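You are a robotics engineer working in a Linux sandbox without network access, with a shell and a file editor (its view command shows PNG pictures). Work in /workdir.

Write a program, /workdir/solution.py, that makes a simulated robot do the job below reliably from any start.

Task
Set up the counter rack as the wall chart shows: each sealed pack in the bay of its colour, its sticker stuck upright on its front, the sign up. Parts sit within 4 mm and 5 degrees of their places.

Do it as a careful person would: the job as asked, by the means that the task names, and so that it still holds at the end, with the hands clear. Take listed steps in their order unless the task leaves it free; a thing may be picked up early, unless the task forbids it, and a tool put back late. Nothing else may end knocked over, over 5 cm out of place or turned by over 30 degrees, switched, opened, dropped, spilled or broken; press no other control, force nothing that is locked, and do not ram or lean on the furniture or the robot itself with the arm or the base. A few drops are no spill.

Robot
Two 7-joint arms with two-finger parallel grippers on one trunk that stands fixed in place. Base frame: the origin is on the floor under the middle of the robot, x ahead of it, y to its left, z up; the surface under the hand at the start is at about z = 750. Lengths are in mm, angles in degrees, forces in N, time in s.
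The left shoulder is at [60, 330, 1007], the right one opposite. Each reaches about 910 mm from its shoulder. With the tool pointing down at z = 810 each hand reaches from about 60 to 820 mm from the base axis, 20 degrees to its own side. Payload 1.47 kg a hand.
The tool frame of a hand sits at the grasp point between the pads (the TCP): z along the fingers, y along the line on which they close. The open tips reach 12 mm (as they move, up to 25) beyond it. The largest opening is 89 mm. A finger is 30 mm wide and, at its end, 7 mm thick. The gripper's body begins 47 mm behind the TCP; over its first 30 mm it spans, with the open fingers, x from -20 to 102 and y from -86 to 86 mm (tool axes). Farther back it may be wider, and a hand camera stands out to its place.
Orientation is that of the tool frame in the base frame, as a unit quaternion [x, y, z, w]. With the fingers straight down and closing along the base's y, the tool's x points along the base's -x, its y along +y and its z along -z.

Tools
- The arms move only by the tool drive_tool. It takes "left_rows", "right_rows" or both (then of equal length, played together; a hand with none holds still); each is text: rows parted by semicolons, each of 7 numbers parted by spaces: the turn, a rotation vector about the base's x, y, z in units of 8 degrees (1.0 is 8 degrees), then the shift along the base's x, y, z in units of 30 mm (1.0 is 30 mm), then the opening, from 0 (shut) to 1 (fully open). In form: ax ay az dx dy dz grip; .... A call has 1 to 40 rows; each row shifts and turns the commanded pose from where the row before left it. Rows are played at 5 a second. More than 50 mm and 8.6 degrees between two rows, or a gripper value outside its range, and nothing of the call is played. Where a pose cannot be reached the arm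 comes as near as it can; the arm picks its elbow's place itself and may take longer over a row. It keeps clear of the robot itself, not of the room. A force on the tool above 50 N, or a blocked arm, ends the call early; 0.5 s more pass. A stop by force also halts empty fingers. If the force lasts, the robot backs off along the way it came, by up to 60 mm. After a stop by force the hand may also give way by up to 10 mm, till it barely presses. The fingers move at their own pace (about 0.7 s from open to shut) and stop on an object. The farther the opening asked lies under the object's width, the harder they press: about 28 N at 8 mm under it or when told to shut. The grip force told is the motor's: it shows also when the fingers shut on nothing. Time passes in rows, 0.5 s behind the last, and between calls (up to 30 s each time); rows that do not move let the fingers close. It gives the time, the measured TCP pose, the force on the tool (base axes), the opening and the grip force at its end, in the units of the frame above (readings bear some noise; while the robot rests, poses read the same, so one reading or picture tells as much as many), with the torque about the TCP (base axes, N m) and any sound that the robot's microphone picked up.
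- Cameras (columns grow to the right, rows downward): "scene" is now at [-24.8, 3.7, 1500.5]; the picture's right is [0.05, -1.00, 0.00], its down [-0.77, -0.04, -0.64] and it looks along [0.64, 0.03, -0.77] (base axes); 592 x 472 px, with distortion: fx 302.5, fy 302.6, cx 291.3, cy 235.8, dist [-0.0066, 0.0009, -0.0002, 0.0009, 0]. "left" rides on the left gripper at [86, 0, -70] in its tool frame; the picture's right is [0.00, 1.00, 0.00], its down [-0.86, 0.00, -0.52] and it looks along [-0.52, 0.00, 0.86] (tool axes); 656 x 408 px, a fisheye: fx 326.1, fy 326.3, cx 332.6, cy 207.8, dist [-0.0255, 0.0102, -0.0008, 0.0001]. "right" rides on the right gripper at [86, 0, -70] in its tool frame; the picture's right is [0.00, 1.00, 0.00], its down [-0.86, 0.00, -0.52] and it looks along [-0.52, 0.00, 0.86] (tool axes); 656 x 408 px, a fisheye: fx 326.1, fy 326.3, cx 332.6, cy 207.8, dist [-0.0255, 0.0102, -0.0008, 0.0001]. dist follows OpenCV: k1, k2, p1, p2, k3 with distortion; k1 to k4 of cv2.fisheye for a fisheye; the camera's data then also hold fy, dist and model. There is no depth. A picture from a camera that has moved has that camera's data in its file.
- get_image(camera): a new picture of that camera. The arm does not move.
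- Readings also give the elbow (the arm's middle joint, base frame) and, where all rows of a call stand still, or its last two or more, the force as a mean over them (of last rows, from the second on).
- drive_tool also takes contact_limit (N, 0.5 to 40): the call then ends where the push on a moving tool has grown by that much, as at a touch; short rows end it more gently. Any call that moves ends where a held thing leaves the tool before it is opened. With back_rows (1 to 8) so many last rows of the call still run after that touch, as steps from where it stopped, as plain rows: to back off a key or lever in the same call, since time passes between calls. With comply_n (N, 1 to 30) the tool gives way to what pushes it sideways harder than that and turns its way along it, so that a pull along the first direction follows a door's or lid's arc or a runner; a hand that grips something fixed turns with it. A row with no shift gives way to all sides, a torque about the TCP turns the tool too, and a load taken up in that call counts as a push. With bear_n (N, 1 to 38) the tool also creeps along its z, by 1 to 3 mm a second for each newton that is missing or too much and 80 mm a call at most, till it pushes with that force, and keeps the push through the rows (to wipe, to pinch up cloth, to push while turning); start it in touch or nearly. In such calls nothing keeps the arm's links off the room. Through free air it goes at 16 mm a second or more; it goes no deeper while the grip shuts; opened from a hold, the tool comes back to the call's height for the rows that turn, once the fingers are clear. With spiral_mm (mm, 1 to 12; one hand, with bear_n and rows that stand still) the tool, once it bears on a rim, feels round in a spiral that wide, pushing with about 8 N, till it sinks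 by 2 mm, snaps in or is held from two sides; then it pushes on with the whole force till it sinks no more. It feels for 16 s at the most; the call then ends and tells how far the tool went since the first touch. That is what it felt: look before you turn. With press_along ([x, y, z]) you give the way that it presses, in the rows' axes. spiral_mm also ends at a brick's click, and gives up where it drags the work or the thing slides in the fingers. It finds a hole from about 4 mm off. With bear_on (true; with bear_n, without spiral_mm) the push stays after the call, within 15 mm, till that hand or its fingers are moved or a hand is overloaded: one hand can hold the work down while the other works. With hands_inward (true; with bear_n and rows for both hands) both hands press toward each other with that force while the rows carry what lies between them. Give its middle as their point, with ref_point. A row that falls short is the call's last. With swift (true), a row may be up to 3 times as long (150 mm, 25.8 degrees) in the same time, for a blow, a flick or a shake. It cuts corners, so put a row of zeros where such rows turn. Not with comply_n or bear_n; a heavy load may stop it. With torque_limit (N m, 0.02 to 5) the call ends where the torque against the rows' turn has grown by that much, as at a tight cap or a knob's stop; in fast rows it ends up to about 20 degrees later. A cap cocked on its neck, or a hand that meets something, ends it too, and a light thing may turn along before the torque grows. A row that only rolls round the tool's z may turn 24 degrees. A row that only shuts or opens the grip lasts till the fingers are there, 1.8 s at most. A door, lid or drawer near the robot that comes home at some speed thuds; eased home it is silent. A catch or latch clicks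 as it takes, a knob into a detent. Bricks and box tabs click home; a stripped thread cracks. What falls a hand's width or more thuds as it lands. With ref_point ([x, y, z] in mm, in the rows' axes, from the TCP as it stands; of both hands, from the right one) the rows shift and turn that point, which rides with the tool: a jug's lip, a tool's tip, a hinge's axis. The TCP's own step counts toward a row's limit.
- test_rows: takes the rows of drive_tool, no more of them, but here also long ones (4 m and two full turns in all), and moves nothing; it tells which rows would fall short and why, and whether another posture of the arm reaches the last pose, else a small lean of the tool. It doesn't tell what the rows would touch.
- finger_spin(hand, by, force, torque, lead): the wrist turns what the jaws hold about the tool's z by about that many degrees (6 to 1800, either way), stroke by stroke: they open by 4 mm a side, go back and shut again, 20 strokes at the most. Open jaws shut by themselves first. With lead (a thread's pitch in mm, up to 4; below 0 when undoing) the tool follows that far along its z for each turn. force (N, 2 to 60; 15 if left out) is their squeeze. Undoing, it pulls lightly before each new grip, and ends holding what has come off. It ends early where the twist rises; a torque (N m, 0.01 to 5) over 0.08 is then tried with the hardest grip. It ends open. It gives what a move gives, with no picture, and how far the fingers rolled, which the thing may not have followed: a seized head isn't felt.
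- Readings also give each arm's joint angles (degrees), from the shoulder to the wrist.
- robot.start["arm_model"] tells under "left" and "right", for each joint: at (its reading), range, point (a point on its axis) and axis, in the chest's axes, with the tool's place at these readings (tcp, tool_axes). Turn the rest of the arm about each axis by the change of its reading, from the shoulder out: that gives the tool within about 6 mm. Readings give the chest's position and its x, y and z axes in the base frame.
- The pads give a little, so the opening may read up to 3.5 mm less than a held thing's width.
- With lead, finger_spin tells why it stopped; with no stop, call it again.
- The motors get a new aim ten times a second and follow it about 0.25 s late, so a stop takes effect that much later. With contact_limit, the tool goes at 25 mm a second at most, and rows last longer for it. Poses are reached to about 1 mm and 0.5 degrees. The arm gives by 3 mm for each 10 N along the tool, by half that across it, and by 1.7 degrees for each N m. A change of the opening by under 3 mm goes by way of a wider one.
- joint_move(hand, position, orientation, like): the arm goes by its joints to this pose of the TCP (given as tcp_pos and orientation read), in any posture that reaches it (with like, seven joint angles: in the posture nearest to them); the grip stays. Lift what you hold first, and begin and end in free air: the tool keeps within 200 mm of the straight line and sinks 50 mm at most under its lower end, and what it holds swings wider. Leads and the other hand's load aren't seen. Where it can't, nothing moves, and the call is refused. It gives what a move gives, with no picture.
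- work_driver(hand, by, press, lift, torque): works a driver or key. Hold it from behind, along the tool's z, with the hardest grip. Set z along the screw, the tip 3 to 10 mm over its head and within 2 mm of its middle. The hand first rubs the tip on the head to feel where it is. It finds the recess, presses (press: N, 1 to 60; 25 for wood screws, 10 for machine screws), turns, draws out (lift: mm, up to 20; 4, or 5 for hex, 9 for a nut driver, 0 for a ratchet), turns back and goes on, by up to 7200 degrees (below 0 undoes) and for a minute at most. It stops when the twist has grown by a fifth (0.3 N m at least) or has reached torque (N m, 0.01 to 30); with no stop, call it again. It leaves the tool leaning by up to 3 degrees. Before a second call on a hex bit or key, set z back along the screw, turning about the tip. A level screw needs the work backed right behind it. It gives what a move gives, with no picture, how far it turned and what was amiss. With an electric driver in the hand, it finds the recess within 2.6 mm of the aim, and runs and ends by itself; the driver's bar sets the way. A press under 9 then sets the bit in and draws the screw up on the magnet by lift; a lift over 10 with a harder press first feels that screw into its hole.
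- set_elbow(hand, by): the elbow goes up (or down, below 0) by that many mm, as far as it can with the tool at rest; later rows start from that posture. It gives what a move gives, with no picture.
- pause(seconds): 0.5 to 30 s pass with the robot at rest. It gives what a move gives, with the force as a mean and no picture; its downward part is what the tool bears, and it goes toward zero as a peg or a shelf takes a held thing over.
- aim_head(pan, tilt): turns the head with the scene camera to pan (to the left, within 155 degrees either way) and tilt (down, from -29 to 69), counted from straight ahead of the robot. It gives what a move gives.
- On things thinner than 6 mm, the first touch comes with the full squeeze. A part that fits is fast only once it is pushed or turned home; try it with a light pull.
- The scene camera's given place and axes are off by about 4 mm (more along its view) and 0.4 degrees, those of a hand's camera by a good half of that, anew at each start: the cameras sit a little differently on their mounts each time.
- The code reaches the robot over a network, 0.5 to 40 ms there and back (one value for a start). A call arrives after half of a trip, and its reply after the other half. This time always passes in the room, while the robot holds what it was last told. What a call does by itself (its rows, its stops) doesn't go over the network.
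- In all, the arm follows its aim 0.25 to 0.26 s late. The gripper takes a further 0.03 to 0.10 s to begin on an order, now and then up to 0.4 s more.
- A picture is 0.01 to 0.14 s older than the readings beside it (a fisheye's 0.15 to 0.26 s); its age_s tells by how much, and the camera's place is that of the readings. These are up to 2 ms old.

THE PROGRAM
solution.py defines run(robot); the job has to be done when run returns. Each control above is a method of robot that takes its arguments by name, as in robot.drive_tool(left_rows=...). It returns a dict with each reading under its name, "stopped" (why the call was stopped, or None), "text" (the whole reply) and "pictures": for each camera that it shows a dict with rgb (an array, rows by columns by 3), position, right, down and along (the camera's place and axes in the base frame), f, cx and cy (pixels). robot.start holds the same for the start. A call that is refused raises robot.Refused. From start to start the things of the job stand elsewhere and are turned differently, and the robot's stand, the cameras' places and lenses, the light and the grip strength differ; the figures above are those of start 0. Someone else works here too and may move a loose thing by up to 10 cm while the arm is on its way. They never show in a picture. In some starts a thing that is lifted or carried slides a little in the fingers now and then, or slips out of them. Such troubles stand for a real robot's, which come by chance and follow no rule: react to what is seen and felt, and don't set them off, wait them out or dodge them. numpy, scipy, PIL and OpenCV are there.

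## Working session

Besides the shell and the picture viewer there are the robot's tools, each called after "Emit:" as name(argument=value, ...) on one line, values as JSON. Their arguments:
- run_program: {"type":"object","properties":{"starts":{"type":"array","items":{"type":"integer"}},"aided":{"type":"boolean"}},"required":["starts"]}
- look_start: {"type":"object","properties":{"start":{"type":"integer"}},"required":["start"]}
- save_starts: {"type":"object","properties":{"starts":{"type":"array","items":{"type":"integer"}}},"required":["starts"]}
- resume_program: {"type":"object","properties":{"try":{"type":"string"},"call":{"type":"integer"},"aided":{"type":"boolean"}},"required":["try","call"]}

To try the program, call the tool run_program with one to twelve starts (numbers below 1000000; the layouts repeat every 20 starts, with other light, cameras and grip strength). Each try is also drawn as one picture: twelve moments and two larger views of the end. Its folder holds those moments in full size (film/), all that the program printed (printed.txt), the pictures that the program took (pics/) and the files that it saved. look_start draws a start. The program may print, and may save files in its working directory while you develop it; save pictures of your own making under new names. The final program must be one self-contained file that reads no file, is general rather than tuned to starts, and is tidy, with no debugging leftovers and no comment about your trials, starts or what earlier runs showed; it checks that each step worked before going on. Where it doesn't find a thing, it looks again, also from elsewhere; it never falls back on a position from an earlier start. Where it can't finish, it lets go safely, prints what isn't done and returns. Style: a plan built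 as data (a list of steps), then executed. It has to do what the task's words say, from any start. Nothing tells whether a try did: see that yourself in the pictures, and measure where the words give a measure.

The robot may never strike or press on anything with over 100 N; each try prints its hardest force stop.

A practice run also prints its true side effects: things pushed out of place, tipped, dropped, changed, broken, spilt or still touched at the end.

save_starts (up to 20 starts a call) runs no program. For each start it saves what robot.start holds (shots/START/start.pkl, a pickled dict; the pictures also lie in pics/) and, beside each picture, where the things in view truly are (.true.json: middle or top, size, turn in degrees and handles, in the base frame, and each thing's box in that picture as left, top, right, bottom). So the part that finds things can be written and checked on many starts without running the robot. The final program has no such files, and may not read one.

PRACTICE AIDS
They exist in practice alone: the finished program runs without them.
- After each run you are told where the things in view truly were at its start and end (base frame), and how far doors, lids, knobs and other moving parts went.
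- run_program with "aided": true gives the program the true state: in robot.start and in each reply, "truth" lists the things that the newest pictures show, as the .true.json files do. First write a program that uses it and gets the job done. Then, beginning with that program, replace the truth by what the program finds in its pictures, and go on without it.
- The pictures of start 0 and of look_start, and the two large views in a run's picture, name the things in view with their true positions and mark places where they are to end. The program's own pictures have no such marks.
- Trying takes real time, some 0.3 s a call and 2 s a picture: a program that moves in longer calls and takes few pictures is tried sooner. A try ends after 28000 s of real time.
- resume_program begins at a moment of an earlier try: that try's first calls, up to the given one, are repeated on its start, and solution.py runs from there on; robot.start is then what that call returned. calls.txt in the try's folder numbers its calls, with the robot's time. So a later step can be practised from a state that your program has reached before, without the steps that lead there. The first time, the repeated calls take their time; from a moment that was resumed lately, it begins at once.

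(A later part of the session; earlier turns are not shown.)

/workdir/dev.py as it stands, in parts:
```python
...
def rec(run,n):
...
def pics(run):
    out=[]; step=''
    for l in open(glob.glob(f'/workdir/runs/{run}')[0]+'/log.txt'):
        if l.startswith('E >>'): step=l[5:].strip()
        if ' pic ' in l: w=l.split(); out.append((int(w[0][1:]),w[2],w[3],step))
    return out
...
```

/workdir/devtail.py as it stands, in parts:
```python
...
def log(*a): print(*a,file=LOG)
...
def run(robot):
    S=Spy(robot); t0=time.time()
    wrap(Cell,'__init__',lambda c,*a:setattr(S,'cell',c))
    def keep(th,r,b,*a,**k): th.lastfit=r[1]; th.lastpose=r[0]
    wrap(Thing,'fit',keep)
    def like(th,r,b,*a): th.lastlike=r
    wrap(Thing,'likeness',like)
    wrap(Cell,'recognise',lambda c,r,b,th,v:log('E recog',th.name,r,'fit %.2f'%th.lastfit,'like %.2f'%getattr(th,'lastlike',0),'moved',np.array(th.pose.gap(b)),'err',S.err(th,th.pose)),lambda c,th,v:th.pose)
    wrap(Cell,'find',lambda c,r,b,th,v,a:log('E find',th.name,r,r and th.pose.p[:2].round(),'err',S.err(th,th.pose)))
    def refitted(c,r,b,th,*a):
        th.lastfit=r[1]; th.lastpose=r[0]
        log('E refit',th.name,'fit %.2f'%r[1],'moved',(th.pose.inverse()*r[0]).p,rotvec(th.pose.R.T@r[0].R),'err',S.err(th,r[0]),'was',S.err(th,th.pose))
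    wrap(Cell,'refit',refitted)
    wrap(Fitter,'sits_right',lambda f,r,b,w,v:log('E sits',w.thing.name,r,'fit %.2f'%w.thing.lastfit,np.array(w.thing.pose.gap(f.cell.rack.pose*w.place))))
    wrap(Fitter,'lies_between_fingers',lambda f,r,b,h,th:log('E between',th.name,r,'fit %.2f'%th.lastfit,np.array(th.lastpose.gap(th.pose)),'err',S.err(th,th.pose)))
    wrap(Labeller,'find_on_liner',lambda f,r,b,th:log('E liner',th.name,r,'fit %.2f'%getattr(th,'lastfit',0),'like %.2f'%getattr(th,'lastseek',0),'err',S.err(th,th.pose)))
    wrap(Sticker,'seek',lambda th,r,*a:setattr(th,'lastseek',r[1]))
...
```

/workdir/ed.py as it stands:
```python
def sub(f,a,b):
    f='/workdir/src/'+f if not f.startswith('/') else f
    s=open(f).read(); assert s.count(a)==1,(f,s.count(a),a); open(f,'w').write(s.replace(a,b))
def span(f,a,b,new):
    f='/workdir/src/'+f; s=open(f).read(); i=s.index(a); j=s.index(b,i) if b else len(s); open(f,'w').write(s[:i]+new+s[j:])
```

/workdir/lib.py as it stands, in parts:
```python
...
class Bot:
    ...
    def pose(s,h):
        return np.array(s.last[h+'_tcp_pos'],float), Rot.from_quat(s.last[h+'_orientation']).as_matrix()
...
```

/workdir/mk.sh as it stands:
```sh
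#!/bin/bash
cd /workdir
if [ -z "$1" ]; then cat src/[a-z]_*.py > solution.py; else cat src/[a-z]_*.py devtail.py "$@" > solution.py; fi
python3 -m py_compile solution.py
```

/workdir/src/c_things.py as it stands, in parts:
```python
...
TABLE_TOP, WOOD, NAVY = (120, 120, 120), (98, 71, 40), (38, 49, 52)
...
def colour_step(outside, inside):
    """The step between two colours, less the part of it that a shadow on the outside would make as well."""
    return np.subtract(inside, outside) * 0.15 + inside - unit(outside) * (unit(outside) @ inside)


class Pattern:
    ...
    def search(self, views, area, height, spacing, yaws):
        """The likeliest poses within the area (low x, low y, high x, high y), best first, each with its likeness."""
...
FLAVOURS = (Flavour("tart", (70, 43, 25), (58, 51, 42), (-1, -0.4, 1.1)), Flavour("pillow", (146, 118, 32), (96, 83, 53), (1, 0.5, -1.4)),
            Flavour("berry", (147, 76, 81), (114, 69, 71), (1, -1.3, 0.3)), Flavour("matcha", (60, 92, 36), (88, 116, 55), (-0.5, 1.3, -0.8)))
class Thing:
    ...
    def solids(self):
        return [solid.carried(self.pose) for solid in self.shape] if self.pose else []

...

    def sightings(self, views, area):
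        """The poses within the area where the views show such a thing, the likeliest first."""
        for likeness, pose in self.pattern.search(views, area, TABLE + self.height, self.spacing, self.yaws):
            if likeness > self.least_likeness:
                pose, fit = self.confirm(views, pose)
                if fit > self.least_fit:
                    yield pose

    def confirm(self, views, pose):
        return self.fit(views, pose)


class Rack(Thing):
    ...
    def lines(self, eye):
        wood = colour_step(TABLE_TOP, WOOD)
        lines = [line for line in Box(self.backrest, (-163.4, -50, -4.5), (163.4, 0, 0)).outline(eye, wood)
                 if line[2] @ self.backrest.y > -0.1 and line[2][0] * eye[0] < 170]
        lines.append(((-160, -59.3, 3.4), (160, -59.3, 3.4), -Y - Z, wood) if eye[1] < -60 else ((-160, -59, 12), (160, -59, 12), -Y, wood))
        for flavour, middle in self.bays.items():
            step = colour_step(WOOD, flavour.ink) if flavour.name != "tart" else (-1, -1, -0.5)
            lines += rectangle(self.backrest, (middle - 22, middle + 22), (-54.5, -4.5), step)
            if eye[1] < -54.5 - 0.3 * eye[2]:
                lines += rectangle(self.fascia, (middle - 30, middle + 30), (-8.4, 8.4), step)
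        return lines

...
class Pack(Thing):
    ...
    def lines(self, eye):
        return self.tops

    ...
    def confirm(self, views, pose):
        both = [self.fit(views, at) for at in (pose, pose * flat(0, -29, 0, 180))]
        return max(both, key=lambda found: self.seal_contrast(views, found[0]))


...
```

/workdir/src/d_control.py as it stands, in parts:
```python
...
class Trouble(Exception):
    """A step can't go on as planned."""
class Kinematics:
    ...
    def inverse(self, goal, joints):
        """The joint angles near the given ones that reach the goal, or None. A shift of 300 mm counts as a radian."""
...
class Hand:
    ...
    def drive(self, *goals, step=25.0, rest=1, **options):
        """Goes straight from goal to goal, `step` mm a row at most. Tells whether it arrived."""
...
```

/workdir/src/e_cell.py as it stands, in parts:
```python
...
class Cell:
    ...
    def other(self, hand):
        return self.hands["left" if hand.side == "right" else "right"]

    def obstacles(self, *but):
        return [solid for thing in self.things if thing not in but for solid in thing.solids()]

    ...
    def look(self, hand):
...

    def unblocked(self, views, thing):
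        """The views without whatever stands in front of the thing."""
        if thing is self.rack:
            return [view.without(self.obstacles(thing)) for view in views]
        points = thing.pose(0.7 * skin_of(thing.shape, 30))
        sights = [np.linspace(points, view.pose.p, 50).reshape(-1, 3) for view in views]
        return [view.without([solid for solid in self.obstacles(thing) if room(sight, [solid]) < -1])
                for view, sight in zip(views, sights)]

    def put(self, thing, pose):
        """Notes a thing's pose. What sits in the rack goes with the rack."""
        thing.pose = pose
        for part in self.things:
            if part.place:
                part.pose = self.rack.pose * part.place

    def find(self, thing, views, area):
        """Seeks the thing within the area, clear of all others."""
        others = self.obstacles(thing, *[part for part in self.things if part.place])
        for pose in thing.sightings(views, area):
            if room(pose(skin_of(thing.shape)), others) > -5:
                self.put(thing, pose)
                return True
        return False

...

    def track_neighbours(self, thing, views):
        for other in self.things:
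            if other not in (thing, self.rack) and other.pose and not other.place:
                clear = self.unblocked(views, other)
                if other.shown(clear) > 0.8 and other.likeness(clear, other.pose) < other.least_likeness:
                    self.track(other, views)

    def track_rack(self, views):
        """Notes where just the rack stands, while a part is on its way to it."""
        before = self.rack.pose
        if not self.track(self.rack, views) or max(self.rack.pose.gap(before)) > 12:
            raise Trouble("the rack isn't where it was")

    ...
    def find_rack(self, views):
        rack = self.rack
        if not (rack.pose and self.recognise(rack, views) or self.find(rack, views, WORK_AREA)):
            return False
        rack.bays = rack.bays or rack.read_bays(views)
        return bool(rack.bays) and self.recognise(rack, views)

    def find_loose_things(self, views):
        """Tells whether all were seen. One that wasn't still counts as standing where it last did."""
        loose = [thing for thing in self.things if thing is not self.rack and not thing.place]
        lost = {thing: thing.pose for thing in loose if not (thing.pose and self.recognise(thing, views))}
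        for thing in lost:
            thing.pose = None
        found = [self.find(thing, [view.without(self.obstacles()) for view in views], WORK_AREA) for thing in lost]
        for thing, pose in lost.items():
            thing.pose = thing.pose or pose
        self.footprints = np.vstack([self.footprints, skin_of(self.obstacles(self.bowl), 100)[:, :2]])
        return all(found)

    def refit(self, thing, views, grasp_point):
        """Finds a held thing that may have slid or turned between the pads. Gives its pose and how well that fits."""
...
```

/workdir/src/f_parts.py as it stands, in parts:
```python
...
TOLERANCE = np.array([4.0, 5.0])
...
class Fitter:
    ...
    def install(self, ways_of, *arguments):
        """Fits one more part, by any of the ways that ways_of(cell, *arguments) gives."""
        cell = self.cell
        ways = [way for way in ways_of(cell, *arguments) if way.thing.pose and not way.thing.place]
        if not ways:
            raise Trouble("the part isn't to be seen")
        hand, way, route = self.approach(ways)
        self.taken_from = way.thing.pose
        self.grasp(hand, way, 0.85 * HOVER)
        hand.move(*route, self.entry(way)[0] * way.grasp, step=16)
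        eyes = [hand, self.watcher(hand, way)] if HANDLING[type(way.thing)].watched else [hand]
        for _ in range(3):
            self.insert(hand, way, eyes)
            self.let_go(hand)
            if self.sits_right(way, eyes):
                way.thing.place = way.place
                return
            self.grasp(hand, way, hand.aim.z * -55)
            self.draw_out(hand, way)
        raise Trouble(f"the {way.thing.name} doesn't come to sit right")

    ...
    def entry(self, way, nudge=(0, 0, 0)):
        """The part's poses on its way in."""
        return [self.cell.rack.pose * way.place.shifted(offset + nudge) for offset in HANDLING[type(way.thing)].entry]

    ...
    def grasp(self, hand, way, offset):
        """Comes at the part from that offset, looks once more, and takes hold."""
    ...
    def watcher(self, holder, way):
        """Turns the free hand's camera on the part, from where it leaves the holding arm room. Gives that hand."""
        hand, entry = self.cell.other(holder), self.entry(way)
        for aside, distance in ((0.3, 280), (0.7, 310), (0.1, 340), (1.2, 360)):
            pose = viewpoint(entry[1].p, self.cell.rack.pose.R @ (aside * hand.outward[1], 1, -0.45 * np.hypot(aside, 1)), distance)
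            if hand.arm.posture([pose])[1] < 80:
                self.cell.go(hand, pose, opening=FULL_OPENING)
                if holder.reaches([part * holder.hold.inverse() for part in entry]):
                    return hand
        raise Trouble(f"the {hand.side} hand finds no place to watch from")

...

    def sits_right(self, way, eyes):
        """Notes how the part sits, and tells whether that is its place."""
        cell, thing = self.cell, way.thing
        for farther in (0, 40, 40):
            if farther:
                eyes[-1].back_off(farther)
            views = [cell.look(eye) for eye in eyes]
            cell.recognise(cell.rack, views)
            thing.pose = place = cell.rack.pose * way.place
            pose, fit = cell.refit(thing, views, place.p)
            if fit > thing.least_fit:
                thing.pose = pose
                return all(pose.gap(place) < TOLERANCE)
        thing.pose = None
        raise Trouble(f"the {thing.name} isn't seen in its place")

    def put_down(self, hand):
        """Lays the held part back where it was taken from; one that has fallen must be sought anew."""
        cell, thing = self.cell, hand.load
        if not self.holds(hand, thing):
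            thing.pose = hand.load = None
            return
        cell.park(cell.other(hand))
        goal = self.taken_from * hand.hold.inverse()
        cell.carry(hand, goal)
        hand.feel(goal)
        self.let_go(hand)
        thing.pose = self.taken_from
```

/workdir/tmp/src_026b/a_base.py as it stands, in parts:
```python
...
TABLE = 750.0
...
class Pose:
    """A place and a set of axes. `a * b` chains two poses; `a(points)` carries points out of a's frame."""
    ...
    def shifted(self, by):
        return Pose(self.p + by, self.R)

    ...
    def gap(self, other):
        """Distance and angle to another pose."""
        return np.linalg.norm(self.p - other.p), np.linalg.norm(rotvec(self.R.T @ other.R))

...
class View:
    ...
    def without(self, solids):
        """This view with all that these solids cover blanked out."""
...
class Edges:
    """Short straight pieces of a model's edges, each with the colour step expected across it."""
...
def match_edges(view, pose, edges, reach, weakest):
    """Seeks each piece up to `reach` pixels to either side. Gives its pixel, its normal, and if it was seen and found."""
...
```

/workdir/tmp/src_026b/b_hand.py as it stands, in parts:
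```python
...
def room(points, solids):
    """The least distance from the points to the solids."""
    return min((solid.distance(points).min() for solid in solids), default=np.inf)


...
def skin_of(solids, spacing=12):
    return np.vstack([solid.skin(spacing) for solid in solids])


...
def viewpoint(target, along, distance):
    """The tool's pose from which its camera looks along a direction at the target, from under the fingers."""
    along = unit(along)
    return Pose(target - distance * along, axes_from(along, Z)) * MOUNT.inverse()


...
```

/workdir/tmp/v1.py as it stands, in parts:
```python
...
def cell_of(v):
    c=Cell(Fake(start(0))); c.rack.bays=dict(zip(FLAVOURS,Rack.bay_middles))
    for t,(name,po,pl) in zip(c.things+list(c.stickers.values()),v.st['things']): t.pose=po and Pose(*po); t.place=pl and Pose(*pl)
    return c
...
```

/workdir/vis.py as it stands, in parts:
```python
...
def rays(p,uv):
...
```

View /workdir/tmp/o.png

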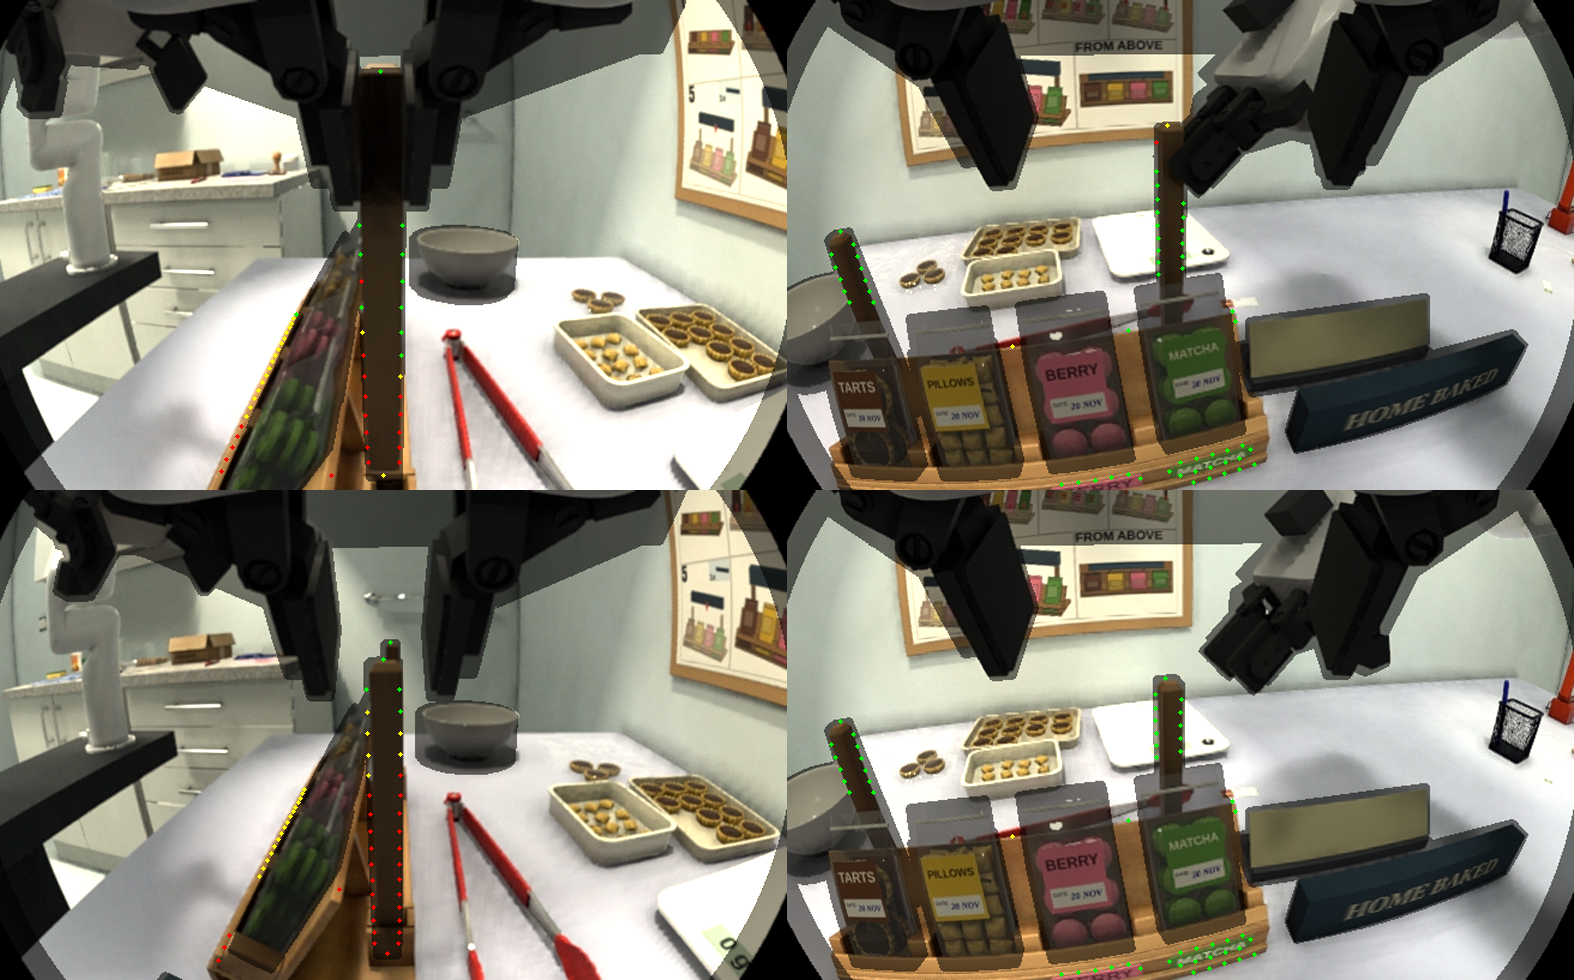

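```bash
cd /workdir; cat > tmp/st.py <<'EOF'
import sys,re,glob,numpy as np
from collections import defaultdict
D=defaultdict(list)
num=lambda s:[float(x) for x in re.findall(r'-?\d+\.?\d*',s)]
for f in sorted(sum([glob.glob(f'/workdir/runs/{r}*/log.txt') for r in sys.argv[1:]],[])):
    step=''; who=''; run=f.split('/')[-2][4:].replace('start','')
    for l in open(f):
        if l.startswith('E >>') and ':' not in l: step={'seat':'pack','stick':'stk','stand':'post','put':'sign'}.get(l.split()[2],'surv')
        if ' pic ' in l: who=l.split()[3].split('/')[-2]; n=l.split()[0]
        m=re.match(r'E (recog|refit|between|sits|spot|liner) (.*?) (True |False )?fit (\S+)(.*)',l)
        if not m: continue
        kind,name,ok,fit,rest=m.groups(); name=name.split()[-1]
        like=re.search(r'like (\S+)',rest); e=re.search(r'err \[(.*?)\] y(\S+)',rest); g=re.match(r' \[(.*?)\]',rest)
        err=np.array(num(e.group(1))) if e else None
        if err is not None and name=='post' and kind=='refit': err=err[1:]
        D[(kind,name,step if name=='rack' else '',who)].append((float(fit),float(like.group(1))*float(fit) if like else np.nan,np.linalg.norm(err) if e else np.nan,*(num(g.group(1)) if g else (np.nan,np.nan)),ok=='False ',run+n))
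for k,v in sorted(D.items()):
    a=np.array([x[:6] for x in v],float); s='%-34s n%3d F%d fit %.2f/%.2f'%(' '.join(k),len(a),a[:,5].sum(),a[:,0].min(),np.median(a[:,0]))
    if np.isfinite(a[:,1]).any(): s+=' merit %.2f/%.2f'%(np.nanmin(a[:,1]),np.nanmedian(a[:,1]))
    if np.isfinite(a[:,2]).any(): s+=' err %.1f/%.1f@%s'%(np.nanmedian(a[:,2]),np.nanmax(a[:,2]),v[np.nanargmax(a[:,2])][6])
    if np.isfinite(a[:,3]).any(): s+=' gap %.1f/%.1f ang %.1f/%.1f'%(np.median(a[:,3]),a[:,3].max(),np.median(a[:,4]),a[:,4].max())
    if 'survey' not in k[3] or a[:,5].sum(): print(s)
EOF
./py tmp/st.py 027; sed -n '/#23 /,/#52 /p;/#88 /,/#101 /p' runs/027_start41/log.txt | grep -v " pic \|recog" | cut -c1-200
```

```text
between pack  lies_between_fingers n 18 F0 fit 0.64/0.91 err 1.2/3.0@49#130 gap 0.4/1.0 ang 0.1/0.8
between post  lies_between_fingers n  7 F0 fit 0.42/0.97 err 0.9/2.1@55#319 gap 0.4/3.0 ang 0.1/3.2
between sign  lies_between_fingers n  2 F0 fit 0.93/0.95 err 1.2/1.4@49#401 gap 0.3/0.4 ang 0.1/0.2
liner sticker  find_on_liner       n 12 F0 fit 0.89/1.00 merit 0.73/0.86 err 1.7/2.4@49#262
recog pack  drag                   n  5 F0 fit 0.80/0.98 merit 0.48/0.58 err 1.5/1.9@49#169
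recog pack  hover                  n 29 F0 fit 0.47/0.97 merit 0.23/0.57 err 1.5/25.8@52#156
recog post  drag                   n  2 F0 fit 1.00/1.00 merit 0.73/0.73 err 1.2/1.5@41#289
recog post  hover                  n  8 F0 fit 0.93/0.98 merit 0.49/0.59 err 0.8/1.7@41#338
recog rack pack measure            n 37 F0 fit 0.76/0.90 merit 0.36/0.51 err 1.3/1.8@41#89
recog rack pack sits_right         n 17 F0 fit 0.83/0.91 merit 0.49/0.63 err 1.2/1.9@41#104
recog rack post measure            n 14 F0 fit 0.61/0.78 merit 0.27/0.49 err 1.9/3.0@55#330
recog rack post sits_right         n  9 F0 fit 0.52/0.75 merit 0.22/0.35 err 1.8/3.8@55#315
recog rack sign measure            n  4 F0 fit 0.73/0.88 merit 0.51/0.61 err 2.6/2.8@49#411
recog rack sign sits_right         n  2 F0 fit 0.76/0.86 merit 0.49/0.57 err 2.7/2.8@49#423
recog rack stk check               n 12 F0 fit 0.95/0.99 merit 0.49/0.53 err 0.6/2.1@41#242
recog rack stk measure             n 12 F0 fit 0.94/0.98 merit 0.42/0.49 err 0.7/2.0@41#261
recog sign  hover                  n  2 F0 fit 0.86/0.86 merit 0.47/0.55 err 1.2/1.4@49#396
recog stand  find_on_liner         n 12 F0 fit 1.00/1.00 merit 0.72/0.75 err 1.6/2.4@49#230
refit pack  measure                n 37 F0 fit 0.75/0.92 err 1.0/1.6@49#121
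refit pack  sits_right             n 17 F0 fit 0.85/1.00 err 1.2/3.5@49#158
refit post  measure                n 14 F0 fit 0.55/0.75 err 1.4/2.8@55#274
refit post  sits_right             n  9 F0 fit 0.47/0.56 err 1.8/2.5@49#390
refit sign  measure                n  4 F0 fit 0.96/0.99 err 1.0/1.7@41#385
refit sign  sits_right             n  2 F0 fit 0.85/0.87 err 1.6/2.5@41#397
sits pack  sits_right              n 17 F3 fit 0.85/1.00 gap 0.9/2.7 ang 1.8/6.1
sits post  sits_right              n  6 F1 fit 0.56/0.58 gap 1.1/4.2 ang 0.6/0.8
sits sign  sits_right              n  2 F0 fit 0.85/0.87 gap 0.9/1.0 ang 0.8/0.8
spot sticker  check                n 12 F0 fit 1.00/1.00 merit 0.72/0.84 err 1.0/1.9@41#242
spot sticker  measure              n 12 F0 fit 1.00/1.00 merit 0.62/0.77 err 1.5/2.2@55#164
E between pillow pack True fit 0.90 [0.2 0.2] err [-0.2 -0.2  0. ] y0.0 t0/0
  #24 drive l install/grasp/grip [358 240 778] F [-0.6, 0.6, 0.1] w 56.0  
  #25 drive l carry_out/install [503  93 876] F [0.8, -0.8, -0.4] w 56.0  
  #26 drive l carry_out/install [503  93 876] F [-0.1, 0.3, -0.8] w 56.0  
E refit pillow pack fit 0.81 moved [-0.7  0.6  0.2] [-1.4 -0.  -0.1] err [-0.6  1.   0. ] y0.3 t58/60 was [ 0.1  0.5 -0.1] y0.4 t60/60
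  #29 drive l install/insert/feel [508  92 858] F [0.3, -0.8, -1.2] w 56.0  
E refit pillow pack fit 0.77 moved [-0.1 -0.3  0.9] [-0.6 -0.   0. ] err [-0.5  0.5  0.3] y0.4 t59/61 was [-0.5  0.8 -0.5] y0.3 t60/61
  #32 drive l install/insert/feel [496  91 835] F [0.5, 0.4, 0.1] w 56.0 STOP stopped in row 10 (left hand): TOUCH 
  #33 drive l install/let_go/grip [496  91 835] F [0.3, 0.1, 0.2] w 64.2  
  #34 drive l let_go/back_off [465  90 880] F [-0.1, 0.2, 0.5] w 64.2  
E refit pillow pack fit 0.95 moved [-0.5  0.2  0.7] [-5.  -0.   0.1] err [-0.4  0.   0.3] y0.7 t55/60 was [ 0.1 -0.1 -0.3] y0.6 t60/60
E sits pillow pack False fit 0.95 [0.8 5. ]
  #37 drive l install/grasp [468  90 882] F [0.5, -0.3, 0.3] w 64.2  
  #38 drive l install/grasp/feel [498  90 836] F [0.4, 0.0, 0.4] w 64.2  
E between pillow pack True fit 0.64 [0.6 0.6] err [-0.4  0.   0.3] y0.7 t55/60
  #41 drive l install/grasp/grip [497  90 836] F [-1.3, -0.4, -0.1] w 55.7  
  #42 drive l install/draw_out [505  90 877] F [-0.1, -0.3, -0.5] w 55.7  
E refit pillow pack fit 0.79 moved [-0.9  0.3 -1.6] [ 3.2 -0.1 -0.1] err [-0.3  0.6 -0.4] y0.5 t63/65 was [0.7 0.3 1.3] y0.6 t60/65
  #45 drive l install/insert/feel [509  90 862] F [-0.3, -1.1, 0.3] w 55.7  
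E refit pillow pack fit 0.75 moved [-0.1  0.2  0.8] [-0.7 -0.   0.1] err [-1.2  0.9  0.1] y0.4 t59/62 was [-1.1  0.6 -0.7] y0.4 t60/62
  #48 drive l install/insert/feel [496  89 836] F [-0.6, 0.1, 0.6] w 55.7 STOP stopped in row 10 (left hand): TOUCH 
  #49 drive l install/let_go/grip [496  89 836] F [-0.6, -0.1, -1.3] w 63.9  
  #50 drive l let_go/back_off [470  86 885] F [-0.2, 0.2, 0.0] w 63.9  
```

```bash
cd /workdir; sed -n '/#50 /,/#80 /p' runs/027_start49/log.txt | grep -v " pic " | grep -E "pillow|grasp|install|TROUBLE" | cut -c1-200
```

```text
E recog pillow pack True fit 0.97 like 0.72 moved [1.1 0.1] err [1.1 0.9 0. ] y0.3 t0/0
  #52 drive l install/grasp [410 153 838] F [-0.1, -0.4, -0.8] w 65.9  
  #53 drive l install/grasp/feel [409 153 778] F [-0.6, 0.6, 0.7] w 65.9  
E between pillow pack True fit 0.86 [0.4 0.2] err [1.1 0.9 0. ] y0.3 t0/0
  #56 drive l install/grasp/grip [409 153 779] F [-0.2, -0.1, 2.1] w 55.8  
  #57 drive l carry_out/install [428 140 863] F [0.8, -0.3, 0.1] w 48.6 STOP stopped in row 10 (left hand): the held thing left the tool 
E TROUBLE the left hand didn't arrive (stopped in row 10 (left hand): the held thing left the tool; the commanded pose is now the measured one)
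E find pillow pack True [420. 158.] err [-0.   1.1  0. ] y0.5 t0/0
E plan ('pillow pack', 'left', 'lean 30', 37)
E recog pillow pack True fit 0.95 like 0.72 moved [1.2 0.1] err [0.8 0.3 0. ] y0.7 t0/0
  #77 drive l install/grasp [419 156 839] F [0.0, 0.1, -0.3] w 66.0  
  #78 drive l install/grasp/feel [418 156 780] F [-0.5, -0.3, -0.3] w 66.0  
```

```bash
cd /workdir; cat > tmp/st2.py <<'EOF'
import sys,re,glob,numpy as np
from collections import defaultdict
np.set_printoptions(suppress=True,precision=1,linewidth=200)
D=defaultdict(list); num=lambda s:[float(x) for x in re.findall(r'-?\d+\.?\d*',s)]
for f in sorted(sum([glob.glob(f'/workdir/runs/{r}*/log.txt') for r in sys.argv[1:]],[])):
    for l in open(f):
        if ' pic ' in l: who=l.split()[3].split('/')[-2]
        m=re.match(r'E refit (\w+) pack .* err \[(.*?)\] y\S+ t(\d+)/(\d+)',l)
        if m: D[m.group(1),who].append(num(m.group(2))+[int(m.group(3))-int(m.group(4))])
for k,v in sorted(D.items()): v=np.array(v); print(k,v[:,:3].mean(0),v[:,:3].std(0),v[:,3].astype(int))
EOF
./py tmp/st2.py 027;  sed -n '/#88 /,/#100 /p;/#125 /,/#138 /p' runs/027_start41/log.txt | grep -v " pic " | cut -c1-180
```

```text
('berry', 'measure') [ 0.4 -0.1  0.6] [0.5 0.3 0.3] [0 0 0 0 0 0]
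('berry', 'sits_right') [ 0.5 -0.3  0.8] [0.6 0.2 0.5] [-1  0  0]
('matcha', 'measure') [ 0.2 -0.2  0.4] [0.8 0.6 0.6] [-1 -1 -1  0  0  0 -1]
('matcha', 'sits_right') [ 0.7 -0.6  0.8] [0.7 0.4 0.3] [ 0 -1  0]
('pillow', 'measure') [-0.4  0.2  0.2] [0.5 0.6 0.3] [-2 -2 -2 -3 -1 -2 -1 -1 -2 -2]
('pillow', 'sits_right') [-0.2 -0.2 -0.3] [0.7 0.5 0.9] [-5 -2 -5 -5 -4]
('tart', 'measure') [-0.2 -0.1  0.6] [0.5 0.5 0.5] [1 2 2 2 1 2 1 0 1 2 0 1 1 1]
('tart', 'sits_right') [ 0.1 -0.4  1. ] [0.6 1.1 1.5] [-2 -6  6 -5  0  1]
  #125 drive l install/grasp/grip [520 326 778] F [0.1, 1.6, 3.3] w 56.0  
  #126 drive l carry_out/install [518 -28 939] F [0.3, 0.1, -0.2] w 56.0  
  #127 drive l carry_out/install [518 -65 875] F [0.0, -0.1, -0.9] w 56.0  
E recog rack True fit 0.90 like 0.47 moved [1.4 0. ] err [-0.9  0.   0. ] y0.6 t0/0
E refit matcha pack fit 0.90 moved [-0.2  1.1  1.6] [-0.7 -0.   0.1] err [-0.6  0.5 -0.3] y-0.3 t59/60 was [-0.5 -0.6 -1.9] y-0.4 t60/60
  #130 drive l install/insert/feel [521 -66 859] F [0.5, 0.3, 0.5] w 56.0 STOP stopped in row 7 (left hand): TOUCH 
  #131 drive l insert/draw_out [516 -69 875] F [-0.3, 1.2, -0.5] w 56.0  
E recog rack True fit 0.81 like 0.61 moved [0.5 0.1] err [-1.4 -0.2  0. ] y0.7 t0/0
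E refit matcha pack fit 0.94 moved [-0.3 -0.3 -0.3] [-0.2  0.   0.1] err [-0.9  0.1 -0.4] y0.6 t60/61 was [-0.7  0.3 -0.1] y0.5 t60/61
  #134 drive l install/insert/feel [521 -67 859] F [0.4, -0.2, -0.7] w 56.0  
E recog rack True fit 0.95 like 0.52 moved [0.7 0.2] err [-0.9  0.3  0. ] y0.5 t0/0
E refit matcha pack fit 0.88 moved [ 0.2 -0.   0. ] [ 0.1  0.  -0. ] err [-0.6  0.8  0.2] y0.6 t60/61 was [-0.8  0.8  0.1] y0.6 t60/61
  #137 drive l install/insert/feel [507 -69 834] F [1.0, -0.4, 2.4] w 56.0  
  #138 drive l install/let_go/grip [506 -69 833] F [0.9, -0.2, -0.1] w 63.9  
```

```bash
cd /workdir; sed -n '/#8[0-9] .*grip/,/#100 /p' runs/027_start41/log.txt | grep -v " pic " | cut -c1-180; grep -h "sits_right/look" runs/027_start{41,49,55}/log.txt | awk '{printf "%s%s ",$1,$3}'; grep -h -A3 "sits_right/look" runs/027_start{41,49,55}/log.txt | grep "refit tart" | cut -c1-160
```

```text
  #85 drive l install/grasp/grip [462 411 779] F [0.2, 0.3, 0.6] w 56.1  
  #86 drive l carry_out/install [502 172 899] F [0.8, 0.6, -0.4] w 56.1  
  #87 drive l carry_out/install [503 172 877] F [-1.0, -0.4, -1.0] w 56.1  
E recog rack True fit 0.80 like 0.63 moved [1.  0.1] err [-1.2  1.4  0. ] y0.7 t0/0
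E refit tart pack fit 0.98 moved [-0.8  1.7 -0.1] [ 1.2 -0.1 -0. ] err [-0.9  0.6  0.3] y-0.4 t61/60 was [-0.1 -1.1  0.4] y-0.4 t60/60
  #90 drive l install/insert/feel [505 173 858] F [-1.0, -1.1, -0.3] w 56.1  
E recog rack True fit 0.90 like 0.59 moved [0.2 0.2] err [-1.   1.3  0. ] y0.6 t0/0
E refit tart pack fit 1.00 moved [0.1 0.  0.4] [1.4 0.  0.1] err [-1.1  0.6  0.1] y-0.5 t61/59 was [-1.2  0.6 -0.2] y-0.6 t60/59
  #93 drive l install/insert/feel [503 172 855] F [-2.4, -1.1, 0.8] w 56.1 STOP stopped in row 4 (left hand): TOUCH 
  #94 drive l insert/draw_out [502 170 878] F [-0.6, 0.7, 0.3] w 56.1  
E recog rack True fit 0.85 like 0.52 moved [0.2 0.1] err [-1.1  1.4  0. ] y0.7 t0/0
E refit tart pack fit 1.00 moved [-0.2 -0.1 -0.2] [-0.1 -0.   0. ] err [-0.5 -0.2  0.5] y-0.5 t60/58 was [-0.3 -0.1  0.8] y-0.5 t60/58
  #97 drive l install/insert/feel [507 170 859] F [-1.0, 0.7, -0.1] w 56.1  
E recog rack True fit 0.92 like 0.60 moved [0.2 0.1] err [-1.2  1.2  0. ] y0.6 t0/0
E refit tart pack fit 1.00 moved [0.2 0.1 0.6] [0.3 0.  0.1] err [-0.9  0.5  0.6] y-0.4 t60/58 was [-1.2  0.4  0. ] y-0.5 t60/58
  #100 drive l install/insert/feel [491 171 834] F [0.7, 0.5, 0.8] w 56.1 STOP stopped in row 10 (left hand): TOUCH 
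#36l #52l #74l #104l #141l #320l #322r #363r #365l #395r #397l #35l #93l #126l #142l #158l #191l #354l #356r #388r #390l #421r #423l #34l #55l #78l #111l #279l #281r #313r #315l #335r #337l #340r #342l #345r #347l E refit tart pack fit 1.00 moved [-1.   0.1  0.2] [-2.2 -0.1  0. ] err [-0.8  0.3 -0.7] y0.6 t58/60 was [ 0.2  0.2 -0.8] y0.6 t60/60
E refit tart pack fit 1.00 moved [ 0.8 -0.8  2.3] [-6.1  0.1  0. ] err [ 0.4 -1.6  2.5] y-0.4 t54/60 was [-0.4 -0.5  0.4] y-0.5 t60/60
E refit tart pack fit 1.00 moved [1.  1.6 1.2] [6.1 0.1 0.1] err [0.7 1.2 1.7] y-0.3 t66/60 was [-0.3 -0.7  0.6] y-0.4 t60/60
E refit tart pack fit 0.97 moved [ 0.7 -1.2  2.3] [-4.8  0.1  0.1] err [ 0.4 -2.1  2.8] y-0.4 t55/60 was [-0.3 -0.7  0.6] y-0.5 t60/60
E refit tart pack fit 1.00 moved [ 1.3  0.3 -0.6] [0.9 0.1 0. ] err [ 0.5 -0.5  0.4] y0.1 t61/60 was [-0.7 -0.9  1. ] y-0.0 t60/60
```

```bash
cd /workdir; cat > tmp/c1.py <<'EOF'
__name__='x'; exec(open('tmp/v1.py').read())
rows=[]
for run in ('027_start41','027_start49','027_start55'):
    P=pics(run); ref=[p for p in P if 'check' in p[2]][-1][0]
    nxt=[p for p in P if p[0]>ref][0][0]; rack=cell_of(rec(run,nxt)).rack.pose
    for n,side,who,step in P:
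        if ('post' in step or 'sign' in step) and ('measure' in who or 'sits' in who):
            v=rec(run,n); c=cell_of(v); c.put(c.rack,rack); eye=rack.inverse()(v.pose.p)
            if eye[1]<-20: continue
            u=c.unblocked([v],c.rack)[0]
            e=Edges([((-160,-55.6,31),(160,-55.6,31),-Y,colour_step(TABLE_TOP,WOOD))],12)
            px,nm,vis,found=match_edges(u,rack,e,8,2.5)
            if found.sum()<5: print(run,n,eye.round(),'few',vis.sum()); continue
            d=u.rays(px[found])@rack.R; sl=d[:,1]/d[:,2]
            rows.append((eye[1],eye[2],np.median(sl)))
            print(run[-2:],n,eye.round(),found.sum(),'y at z=31: %.1f +- %.1f'%(np.median(eye[1]+sl*(31-eye[2])),np.std(sl*(31-eye[2]))),'at z=56: %.1f'%np.median(eye[1]+sl*(56-eye[2])))
EOF
./py tmp/c1.py
```

```text
41 308 [-252.   43.  259.] 11 y at z=31: -53.6 +- 0.3 at z=56: -43.0
41 313 [-251.   44.  176.] 8 y at z=31: -53.9 +- 0.2 at z=56: -37.1
41 320 [-296.   46.  162.] 6 y at z=31: -55.1 +- 0.3 at z=56: -35.8
41 351 [257.  45. 284.] 18 y at z=31: -53.0 +- 0.3 at z=56: -43.3
41 356 [253.  46. 199.] 24 y at z=31: -53.1 +- 0.4 at z=56: -38.4
41 363 [292.  46. 196.] 26 y at z=31: -53.0 +- 0.4 at z=56: -38.0
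41 383 [  6.  46. 359.] 16 y at z=31: -56.8 +- 0.5 at z=56: -49.0
41 388 [ 12.  47. 339.] 16 y at z=31: -56.9 +- 0.4 at z=56: -48.5
41 395 [ 52.  47. 352.] 14 y at z=31: -57.4 +- 0.4 at z=56: -49.2
49 342 [-255.   46.  263.] 13 y at z=31: -56.9 +- 0.4 at z=56: -45.8
49 347 [-253.   48.  179.] 8 y at z=31: -55.3 +- 0.7 at z=56: -37.8
49 354 [-299.   47.  167.] 7 y at z=31: -55.1 +- 0.2 at z=56: -36.4
49 376 [260.  43. 286.] 16 y at z=31: -52.6 +- 0.6 at z=56: -43.2
49 381 [258.  43. 198.] 19 y at z=31: -52.1 +- 0.8 at z=56: -37.9
49 388 [297.  43. 194.] 22 y at z=31: -52.3 +- 1.0 at z=56: -37.8
49 409 [ 13.  47. 362.] 16 y at z=31: -55.2 +- 0.2 at z=56: -47.4
49 414 [ 13.  45. 342.] 17 y at z=31: -55.0 +- 0.2 at z=56: -46.9
49 421 [ 52.  48. 353.] 15 y at z=31: -55.1 +- 0.3 at z=56: -47.1
55 267 [-250.   43.  286.] 16 y at z=31: -55.9 +- 0.2 at z=56: -46.3
55 272 [-249.   45.  203.] 22 y at z=31: -55.0 +- 0.2 at z=56: -40.5
55 279 [-287.   44.  196.] 25 y at z=31: -54.8 +- 0.2 at z=56: -39.9
55 301 [257.  48. 285.] 13 y at z=31: -51.8 +- 0.4 at z=56: -42.0
55 306 [254.  45. 201.] 19 y at z=31: -51.7 +- 0.5 at z=56: -37.6
55 313 [290.  47. 195.] 18 y at z=31: -51.7 +- 0.5 at z=56: -36.6
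55 323 [252.  49. 285.] 12 y at z=31: -51.8 +- 0.3 at z=56: -41.9
55 328 [254.  46. 198.] 19 y at z=31: -51.9 +- 0.5 at z=56: -37.3
55 335 [291.  50. 196.] 19 y at z=31: -51.7 +- 0.6 at z=56: -36.3
55 340 [291.  49. 196.] 20 y at z=31: -51.7 +- 0.6 at z=56: -36.4
55 345 [291.  49. 196.] 20 y at z=31: -51.7 +- 0.6 at z=56: -36.4
```

```bash
cd /workdir; cat > /tmp/e1.py <<'EOF'
from ed import *
sub('c_things.py','''        lines.append(((-160, -59.3, 3.4), (160, -59.3, 3.4), -Y - Z, wood) if eye[1] < -60 else ((-160, -59, 12), (160, -59, 12), -Y, wood))
''','''        if eye[1] < -60:
            lines.append(((-160, -59.3, 3.4), (160, -59.3, 3.4), -Y - Z, wood))
        elif eye[1] < 0.18 * eye[2] - 61:
            lines.append(((-160, -59, 12), (160, -59, 12), -Y, wood))
''')
span('c_things.py','    def sightings(self, views, area):','    def confirm(self, views, pose):\n        return self.fit','''    def judge(self, views, pose):
        """The pose near the given one that suits the views best, and its merit: 0 where they don't show it, else up to 1."""
        pose, fit = self.confirm(views, pose)
        merit = fit * self.likeness(views, pose)
        return pose, merit if fit > self.least_fit and merit > 0.2 else 0

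    def sightings(self, views, area):
        """The poses within the area that look like such a thing, the likeliest first, each with its merit."""
        for likeness, pose in self.pattern.search(views, area, TABLE + self.height, self.spacing, self.yaws):
            if likeness > self.least_likeness:
                yield self.judge(views, pose)

''')
span('e_cell.py','    def unblocked(self, views, thing):','    def put(','''    def unblocked(self, views, thing):
        """The views without whatever stands in front of the thing; for a post, also without the rack, whose wood is like its own."""
        if thing is self.rack:
            return [view.without(self.obstacles(thing)) for view in views]
        points, alike = thing.pose(0.7 * skin_of(thing.shape, 30)), self.rack.solids() if thing in self.posts else []
        sights = [np.linspace(points, view.pose.p, 50).reshape(-1, 3) for view in views]
        return [view.without(alike + [solid for solid in self.obstacles(thing) if room(sight, [solid]) < -1])
                for view, sight in zip(views, sights)]

''')
span('e_cell.py','    def find(self, thing, views, area):','    def track_neighbours','''    def find(self, thing, views, area, least_merit=0):
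        """Seeks the thing within the area, clear of all others."""
        others = self.obstacles(thing, *[part for part in self.things if part.place])
        for pose, merit in thing.sightings(views, area):
            if merit > least_merit and room(pose(skin_of(thing.shape)), others) > -5:
                self.put(thing, pose)
                return True
        return False

    def recognise(self, thing, views):
        """Notes just where a thing stands, if that is about where it did. Gives the merit."""
        pose, merit = thing.judge(self.unblocked(views, thing), thing.pose)
        if merit:
            self.put(thing, pose)
        return merit

    def track(self, thing, views):
        """Finds a thing again: where it was, or where someone has moved it."""
        merit, nearby = self.recognise(thing, views), np.r_[thing.pose.p[:2] - 130, thing.pose.p[:2] + 130]
        return merit > 0.6 or self.find(thing, self.unblocked(views, thing), nearby, 1.3 * merit) or merit > 0

''')
sub('e_cell.py','''        before = self.rack.pose
        if not self.track(self.rack, views) or max(self.rack.pose.gap(before)) > 12:
''','''        if not self.recognise(self.rack, views):
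''')
sub('e_cell.py','if not (rack.pose and self.recognise(rack, views) or','if not (rack.pose and self.track(rack, views) or')
sub('e_cell.py','if not (thing.pose and self.recognise(thing, views))}','if not (thing.pose and self.track(thing, views))}')
sub('e_cell.py','return bool(rack.bays) and self.recognise(rack, views)','return bool(rack.bays and self.recognise(rack, views))')
span('f_parts.py','    def sits_right(self, way, eyes):','    def put_down','''    def sits_right(self, way, eyes):
        """Notes how the part sits, and tells whether that is its place. In doubt, it also looks from higher up."""
        cell, thing, views = self.cell, way.thing, []
        for again in (False, True, True):
            if again:
                eyes[-1].drive(eyes[-1].aim.shifted(45 * Z) * Pose(-15 * Z))
            views += [cell.look(eye) for eye in eyes]
            cell.recognise(cell.rack, views)
            thing.pose = place = cell.rack.pose * way.place
            pose, fit = cell.refit(thing, views, place.p)
            thing.pose = pose if fit > thing.least_fit else None
            if thing.pose and all(pose.gap(place) < TOLERANCE):
                return True
        if not thing.pose:
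            raise Trouble(f"the {thing.name} isn't seen in its place")
        return False

''')
sub('f_parts.py','''            self.grasp(hand, way, hand.aim.z * -55)
''','''            self.grasp(hand, way, -55 * hand.aim.z)
''')
sub('f_parts.py','''        hand, entry = self.cell.other(holder), self.entry(way)
''','''        hand, entry = self.cell.other(holder), self.entry(way)
        target = entry[1].p - 35 * Z
''')
sub('f_parts.py','pose = viewpoint(entry[1].p, self.cell.rack.pose.R','pose = viewpoint(target, self.cell.rack.pose.R')
sub('f_parts.py','((0.3, 280), (0.7, 310), (0.1, 340), (1.2, 360))','((0.3, 300), (0.7, 320), (0.1, 350), (1.2, 370))')
EOF
./py /tmp/e1.py; cat > tmp/c2.py <<'EOF'
__name__='x'; exec(open('tmp/v1.py').read())
import time
def terr(v,name,pose,dz=0):
    t=min(v.T[name],key=lambda t:np.linalg.norm(pose.p-t['centre'])); return (pose((0,0,dz))-t['centre'])@pose.R
for run in ('027_start41','027_start49','027_start55'):
    P=[p for p in pics(run) if ('post' in p[3] or 'sign' in p[3]) and ('measure' in p[2] or 'sits' in p[2])]
    for a,b in zip(P[::2],P[1::2]):
        V=[rec(run,a[0]),rec(run,b[0])]; c=cell_of(V[1]); m=c.recognise(c.rack,V)
        s='%s %d %s rack %.2f %s'%(run[-2:],a[0],a[2].split('/')[-2][:4],m,terr(V[1],'counter rack',c.rack.pose,46).round(1))
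        if 'post' in a[3]:
            th=[p for p in c.posts if p.pose and p.pose.p[2]>800 and not p.place]
            if th:
                th=th[0]; pose,fit=c.refit(th,V,th.pose.p); s+=' post %.2f %s'%(fit,terr(V[1],'sign post',pose).round(1))
                if 'sits' in a[2]:
                    th.pose=th.pose.shifted(c.rack.pose.x*45*-np.sign(c.rack.pose.inverse()(th.pose.p)[0])); s+=' neg %.2f'%c.refit(th,V,th.pose.p)[1]
        print(s)
for n in (39,156):
    v=rec('027_start52',n); c=cell_of(v); th=c.packs[FLAVOURS[2]]; t0=time.time(); print(c.track(th,[v]),terr(v,'sealed berry biscuit pack',th.pose),time.time()-t0)
EOF
OMP_NUM_THREADS=1 ./py tmp/c2.py
```

```text
41 308 meas rack 0.59 [ 0.7 -0.4  0. ] post 0.98 [ 2.4 -0.1  0.5]
41 313 meas rack 0.51 [ 0.9 -0.5  0. ] post 0.84 [ 2.1  0.1 -0.4]
41 320 sits rack 0.46 [ 0.9 -0.5  0. ] post 0.79 [ 3.1 -0.3 -1.3] neg 0.83
41 351 meas rack 0.63 [-1.6 -1.   0. ] post 1.00 [-0.8 -0.3 -1.6]
41 356 meas rack 0.53 [-1.6 -1.1  0. ] post 1.00 [-0.1 -0.6 -1.9]
41 363 sits rack 0.48 [-1.6 -1.1  0. ] post 1.00 [ 0.8 -0.8 -1.5] neg 0.26
41 383 meas rack 0.68 [-1.5 -0.4  0. ]
41 388 meas rack 0.67 [-1.5 -0.3  0. ]
41 395 sits rack 0.65 [-1.5 -0.5  0. ]
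49 342 meas rack 0.60 [ 2.2 -0.7  0. ] post 0.90 [-1.  -0.8 -1.9]
49 347 meas rack 0.48 [ 2.2 -0.7  0. ] post 1.00 [-1.6 -0.5 -1.6]
49 354 sits rack 0.46 [ 2.2 -0.7  0. ] post 0.76 [-2.5 -0.6 -2. ] neg 0.29
49 376 meas rack 0.55 [ 1.4 -0.5  0. ] post 0.95 [ 1.1 -0.6  1. ]
49 381 meas rack 0.45 [ 1.4 -0.4  0. ] post 0.85 [ 0.9 -0.2  1. ]
49 388 sits rack 0.39 [ 1.5 -0.5  0. ] post 1.00 [-1.1 -0.5  2.4] neg 0.74
49 409 meas rack 0.72 [ 1.5 -0.5  0. ]
49 414 meas rack 0.71 [ 1.5 -0.5  0. ]
49 421 sits rack 0.69 [ 1.5 -0.4  0. ]
55 267 meas rack 0.64 [1.7 0.8 0. ] post 0.64 [-0.8 -0.8 -4.7]
55 272 meas rack 0.47 [1.7 0.8 0. ] post 0.84 [-3.4 -1.  -2.5]
55 279 sits rack 0.47 [1.7 0.8 0. ] post 0.62 [-6.2 -0.8 -1.9] neg 0.40
55 301 meas rack 0.55 [1.6 2.2 0. ] post 0.90 [ 0.4 -0.   1.1]
55 306 meas rack 0.40 [1.5 2.2 0. ] post 0.85 [-2.5 -0.9  1.2]
55 313 sits rack 0.39 [ 0.2 -1.   0. ] post 1.00 [-1.  -0.4  1.8] neg 0.41
55 323 meas rack 0.65 [ 0.2 -1.   0. ] post 0.97 [ 0.5 -0.   1.3]
55 328 meas rack 0.33 [1.5 2.1 0. ] post 1.00 [ 0.3 -0.4  0.6]
55 335 sits rack 0.37 [ 0.2 -1.   0. ] post 1.00 [-0.5 -0.4  1.7] neg 0.42
55 340 sits rack 0.34 [ 0.2 -1.   0. ] post 1.00 [-0.6 -0.4  1.6] neg 0.41
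55 345 sits rack 0.38 [ 0.4 -0.8  0. ] post 1.00 [-0.5 -0.3  1.6] neg 0.52
True [0.36 0.01 0.  ] 0.3570437431335449
True [ 0.18 -0.29  0.  ] 0.2699100971221924
```

```bash
cd /workdir; sed -i "s/log('E recog',th.name,r,/log('E recog',th.name,bool(r),/; s/lambda c,r,b,th,v,a:log('E find'/lambda c,r,b,th,*a:log('E find'/" devtail.py; ./mk.sh /dev/null
```

```text
(no output)
```

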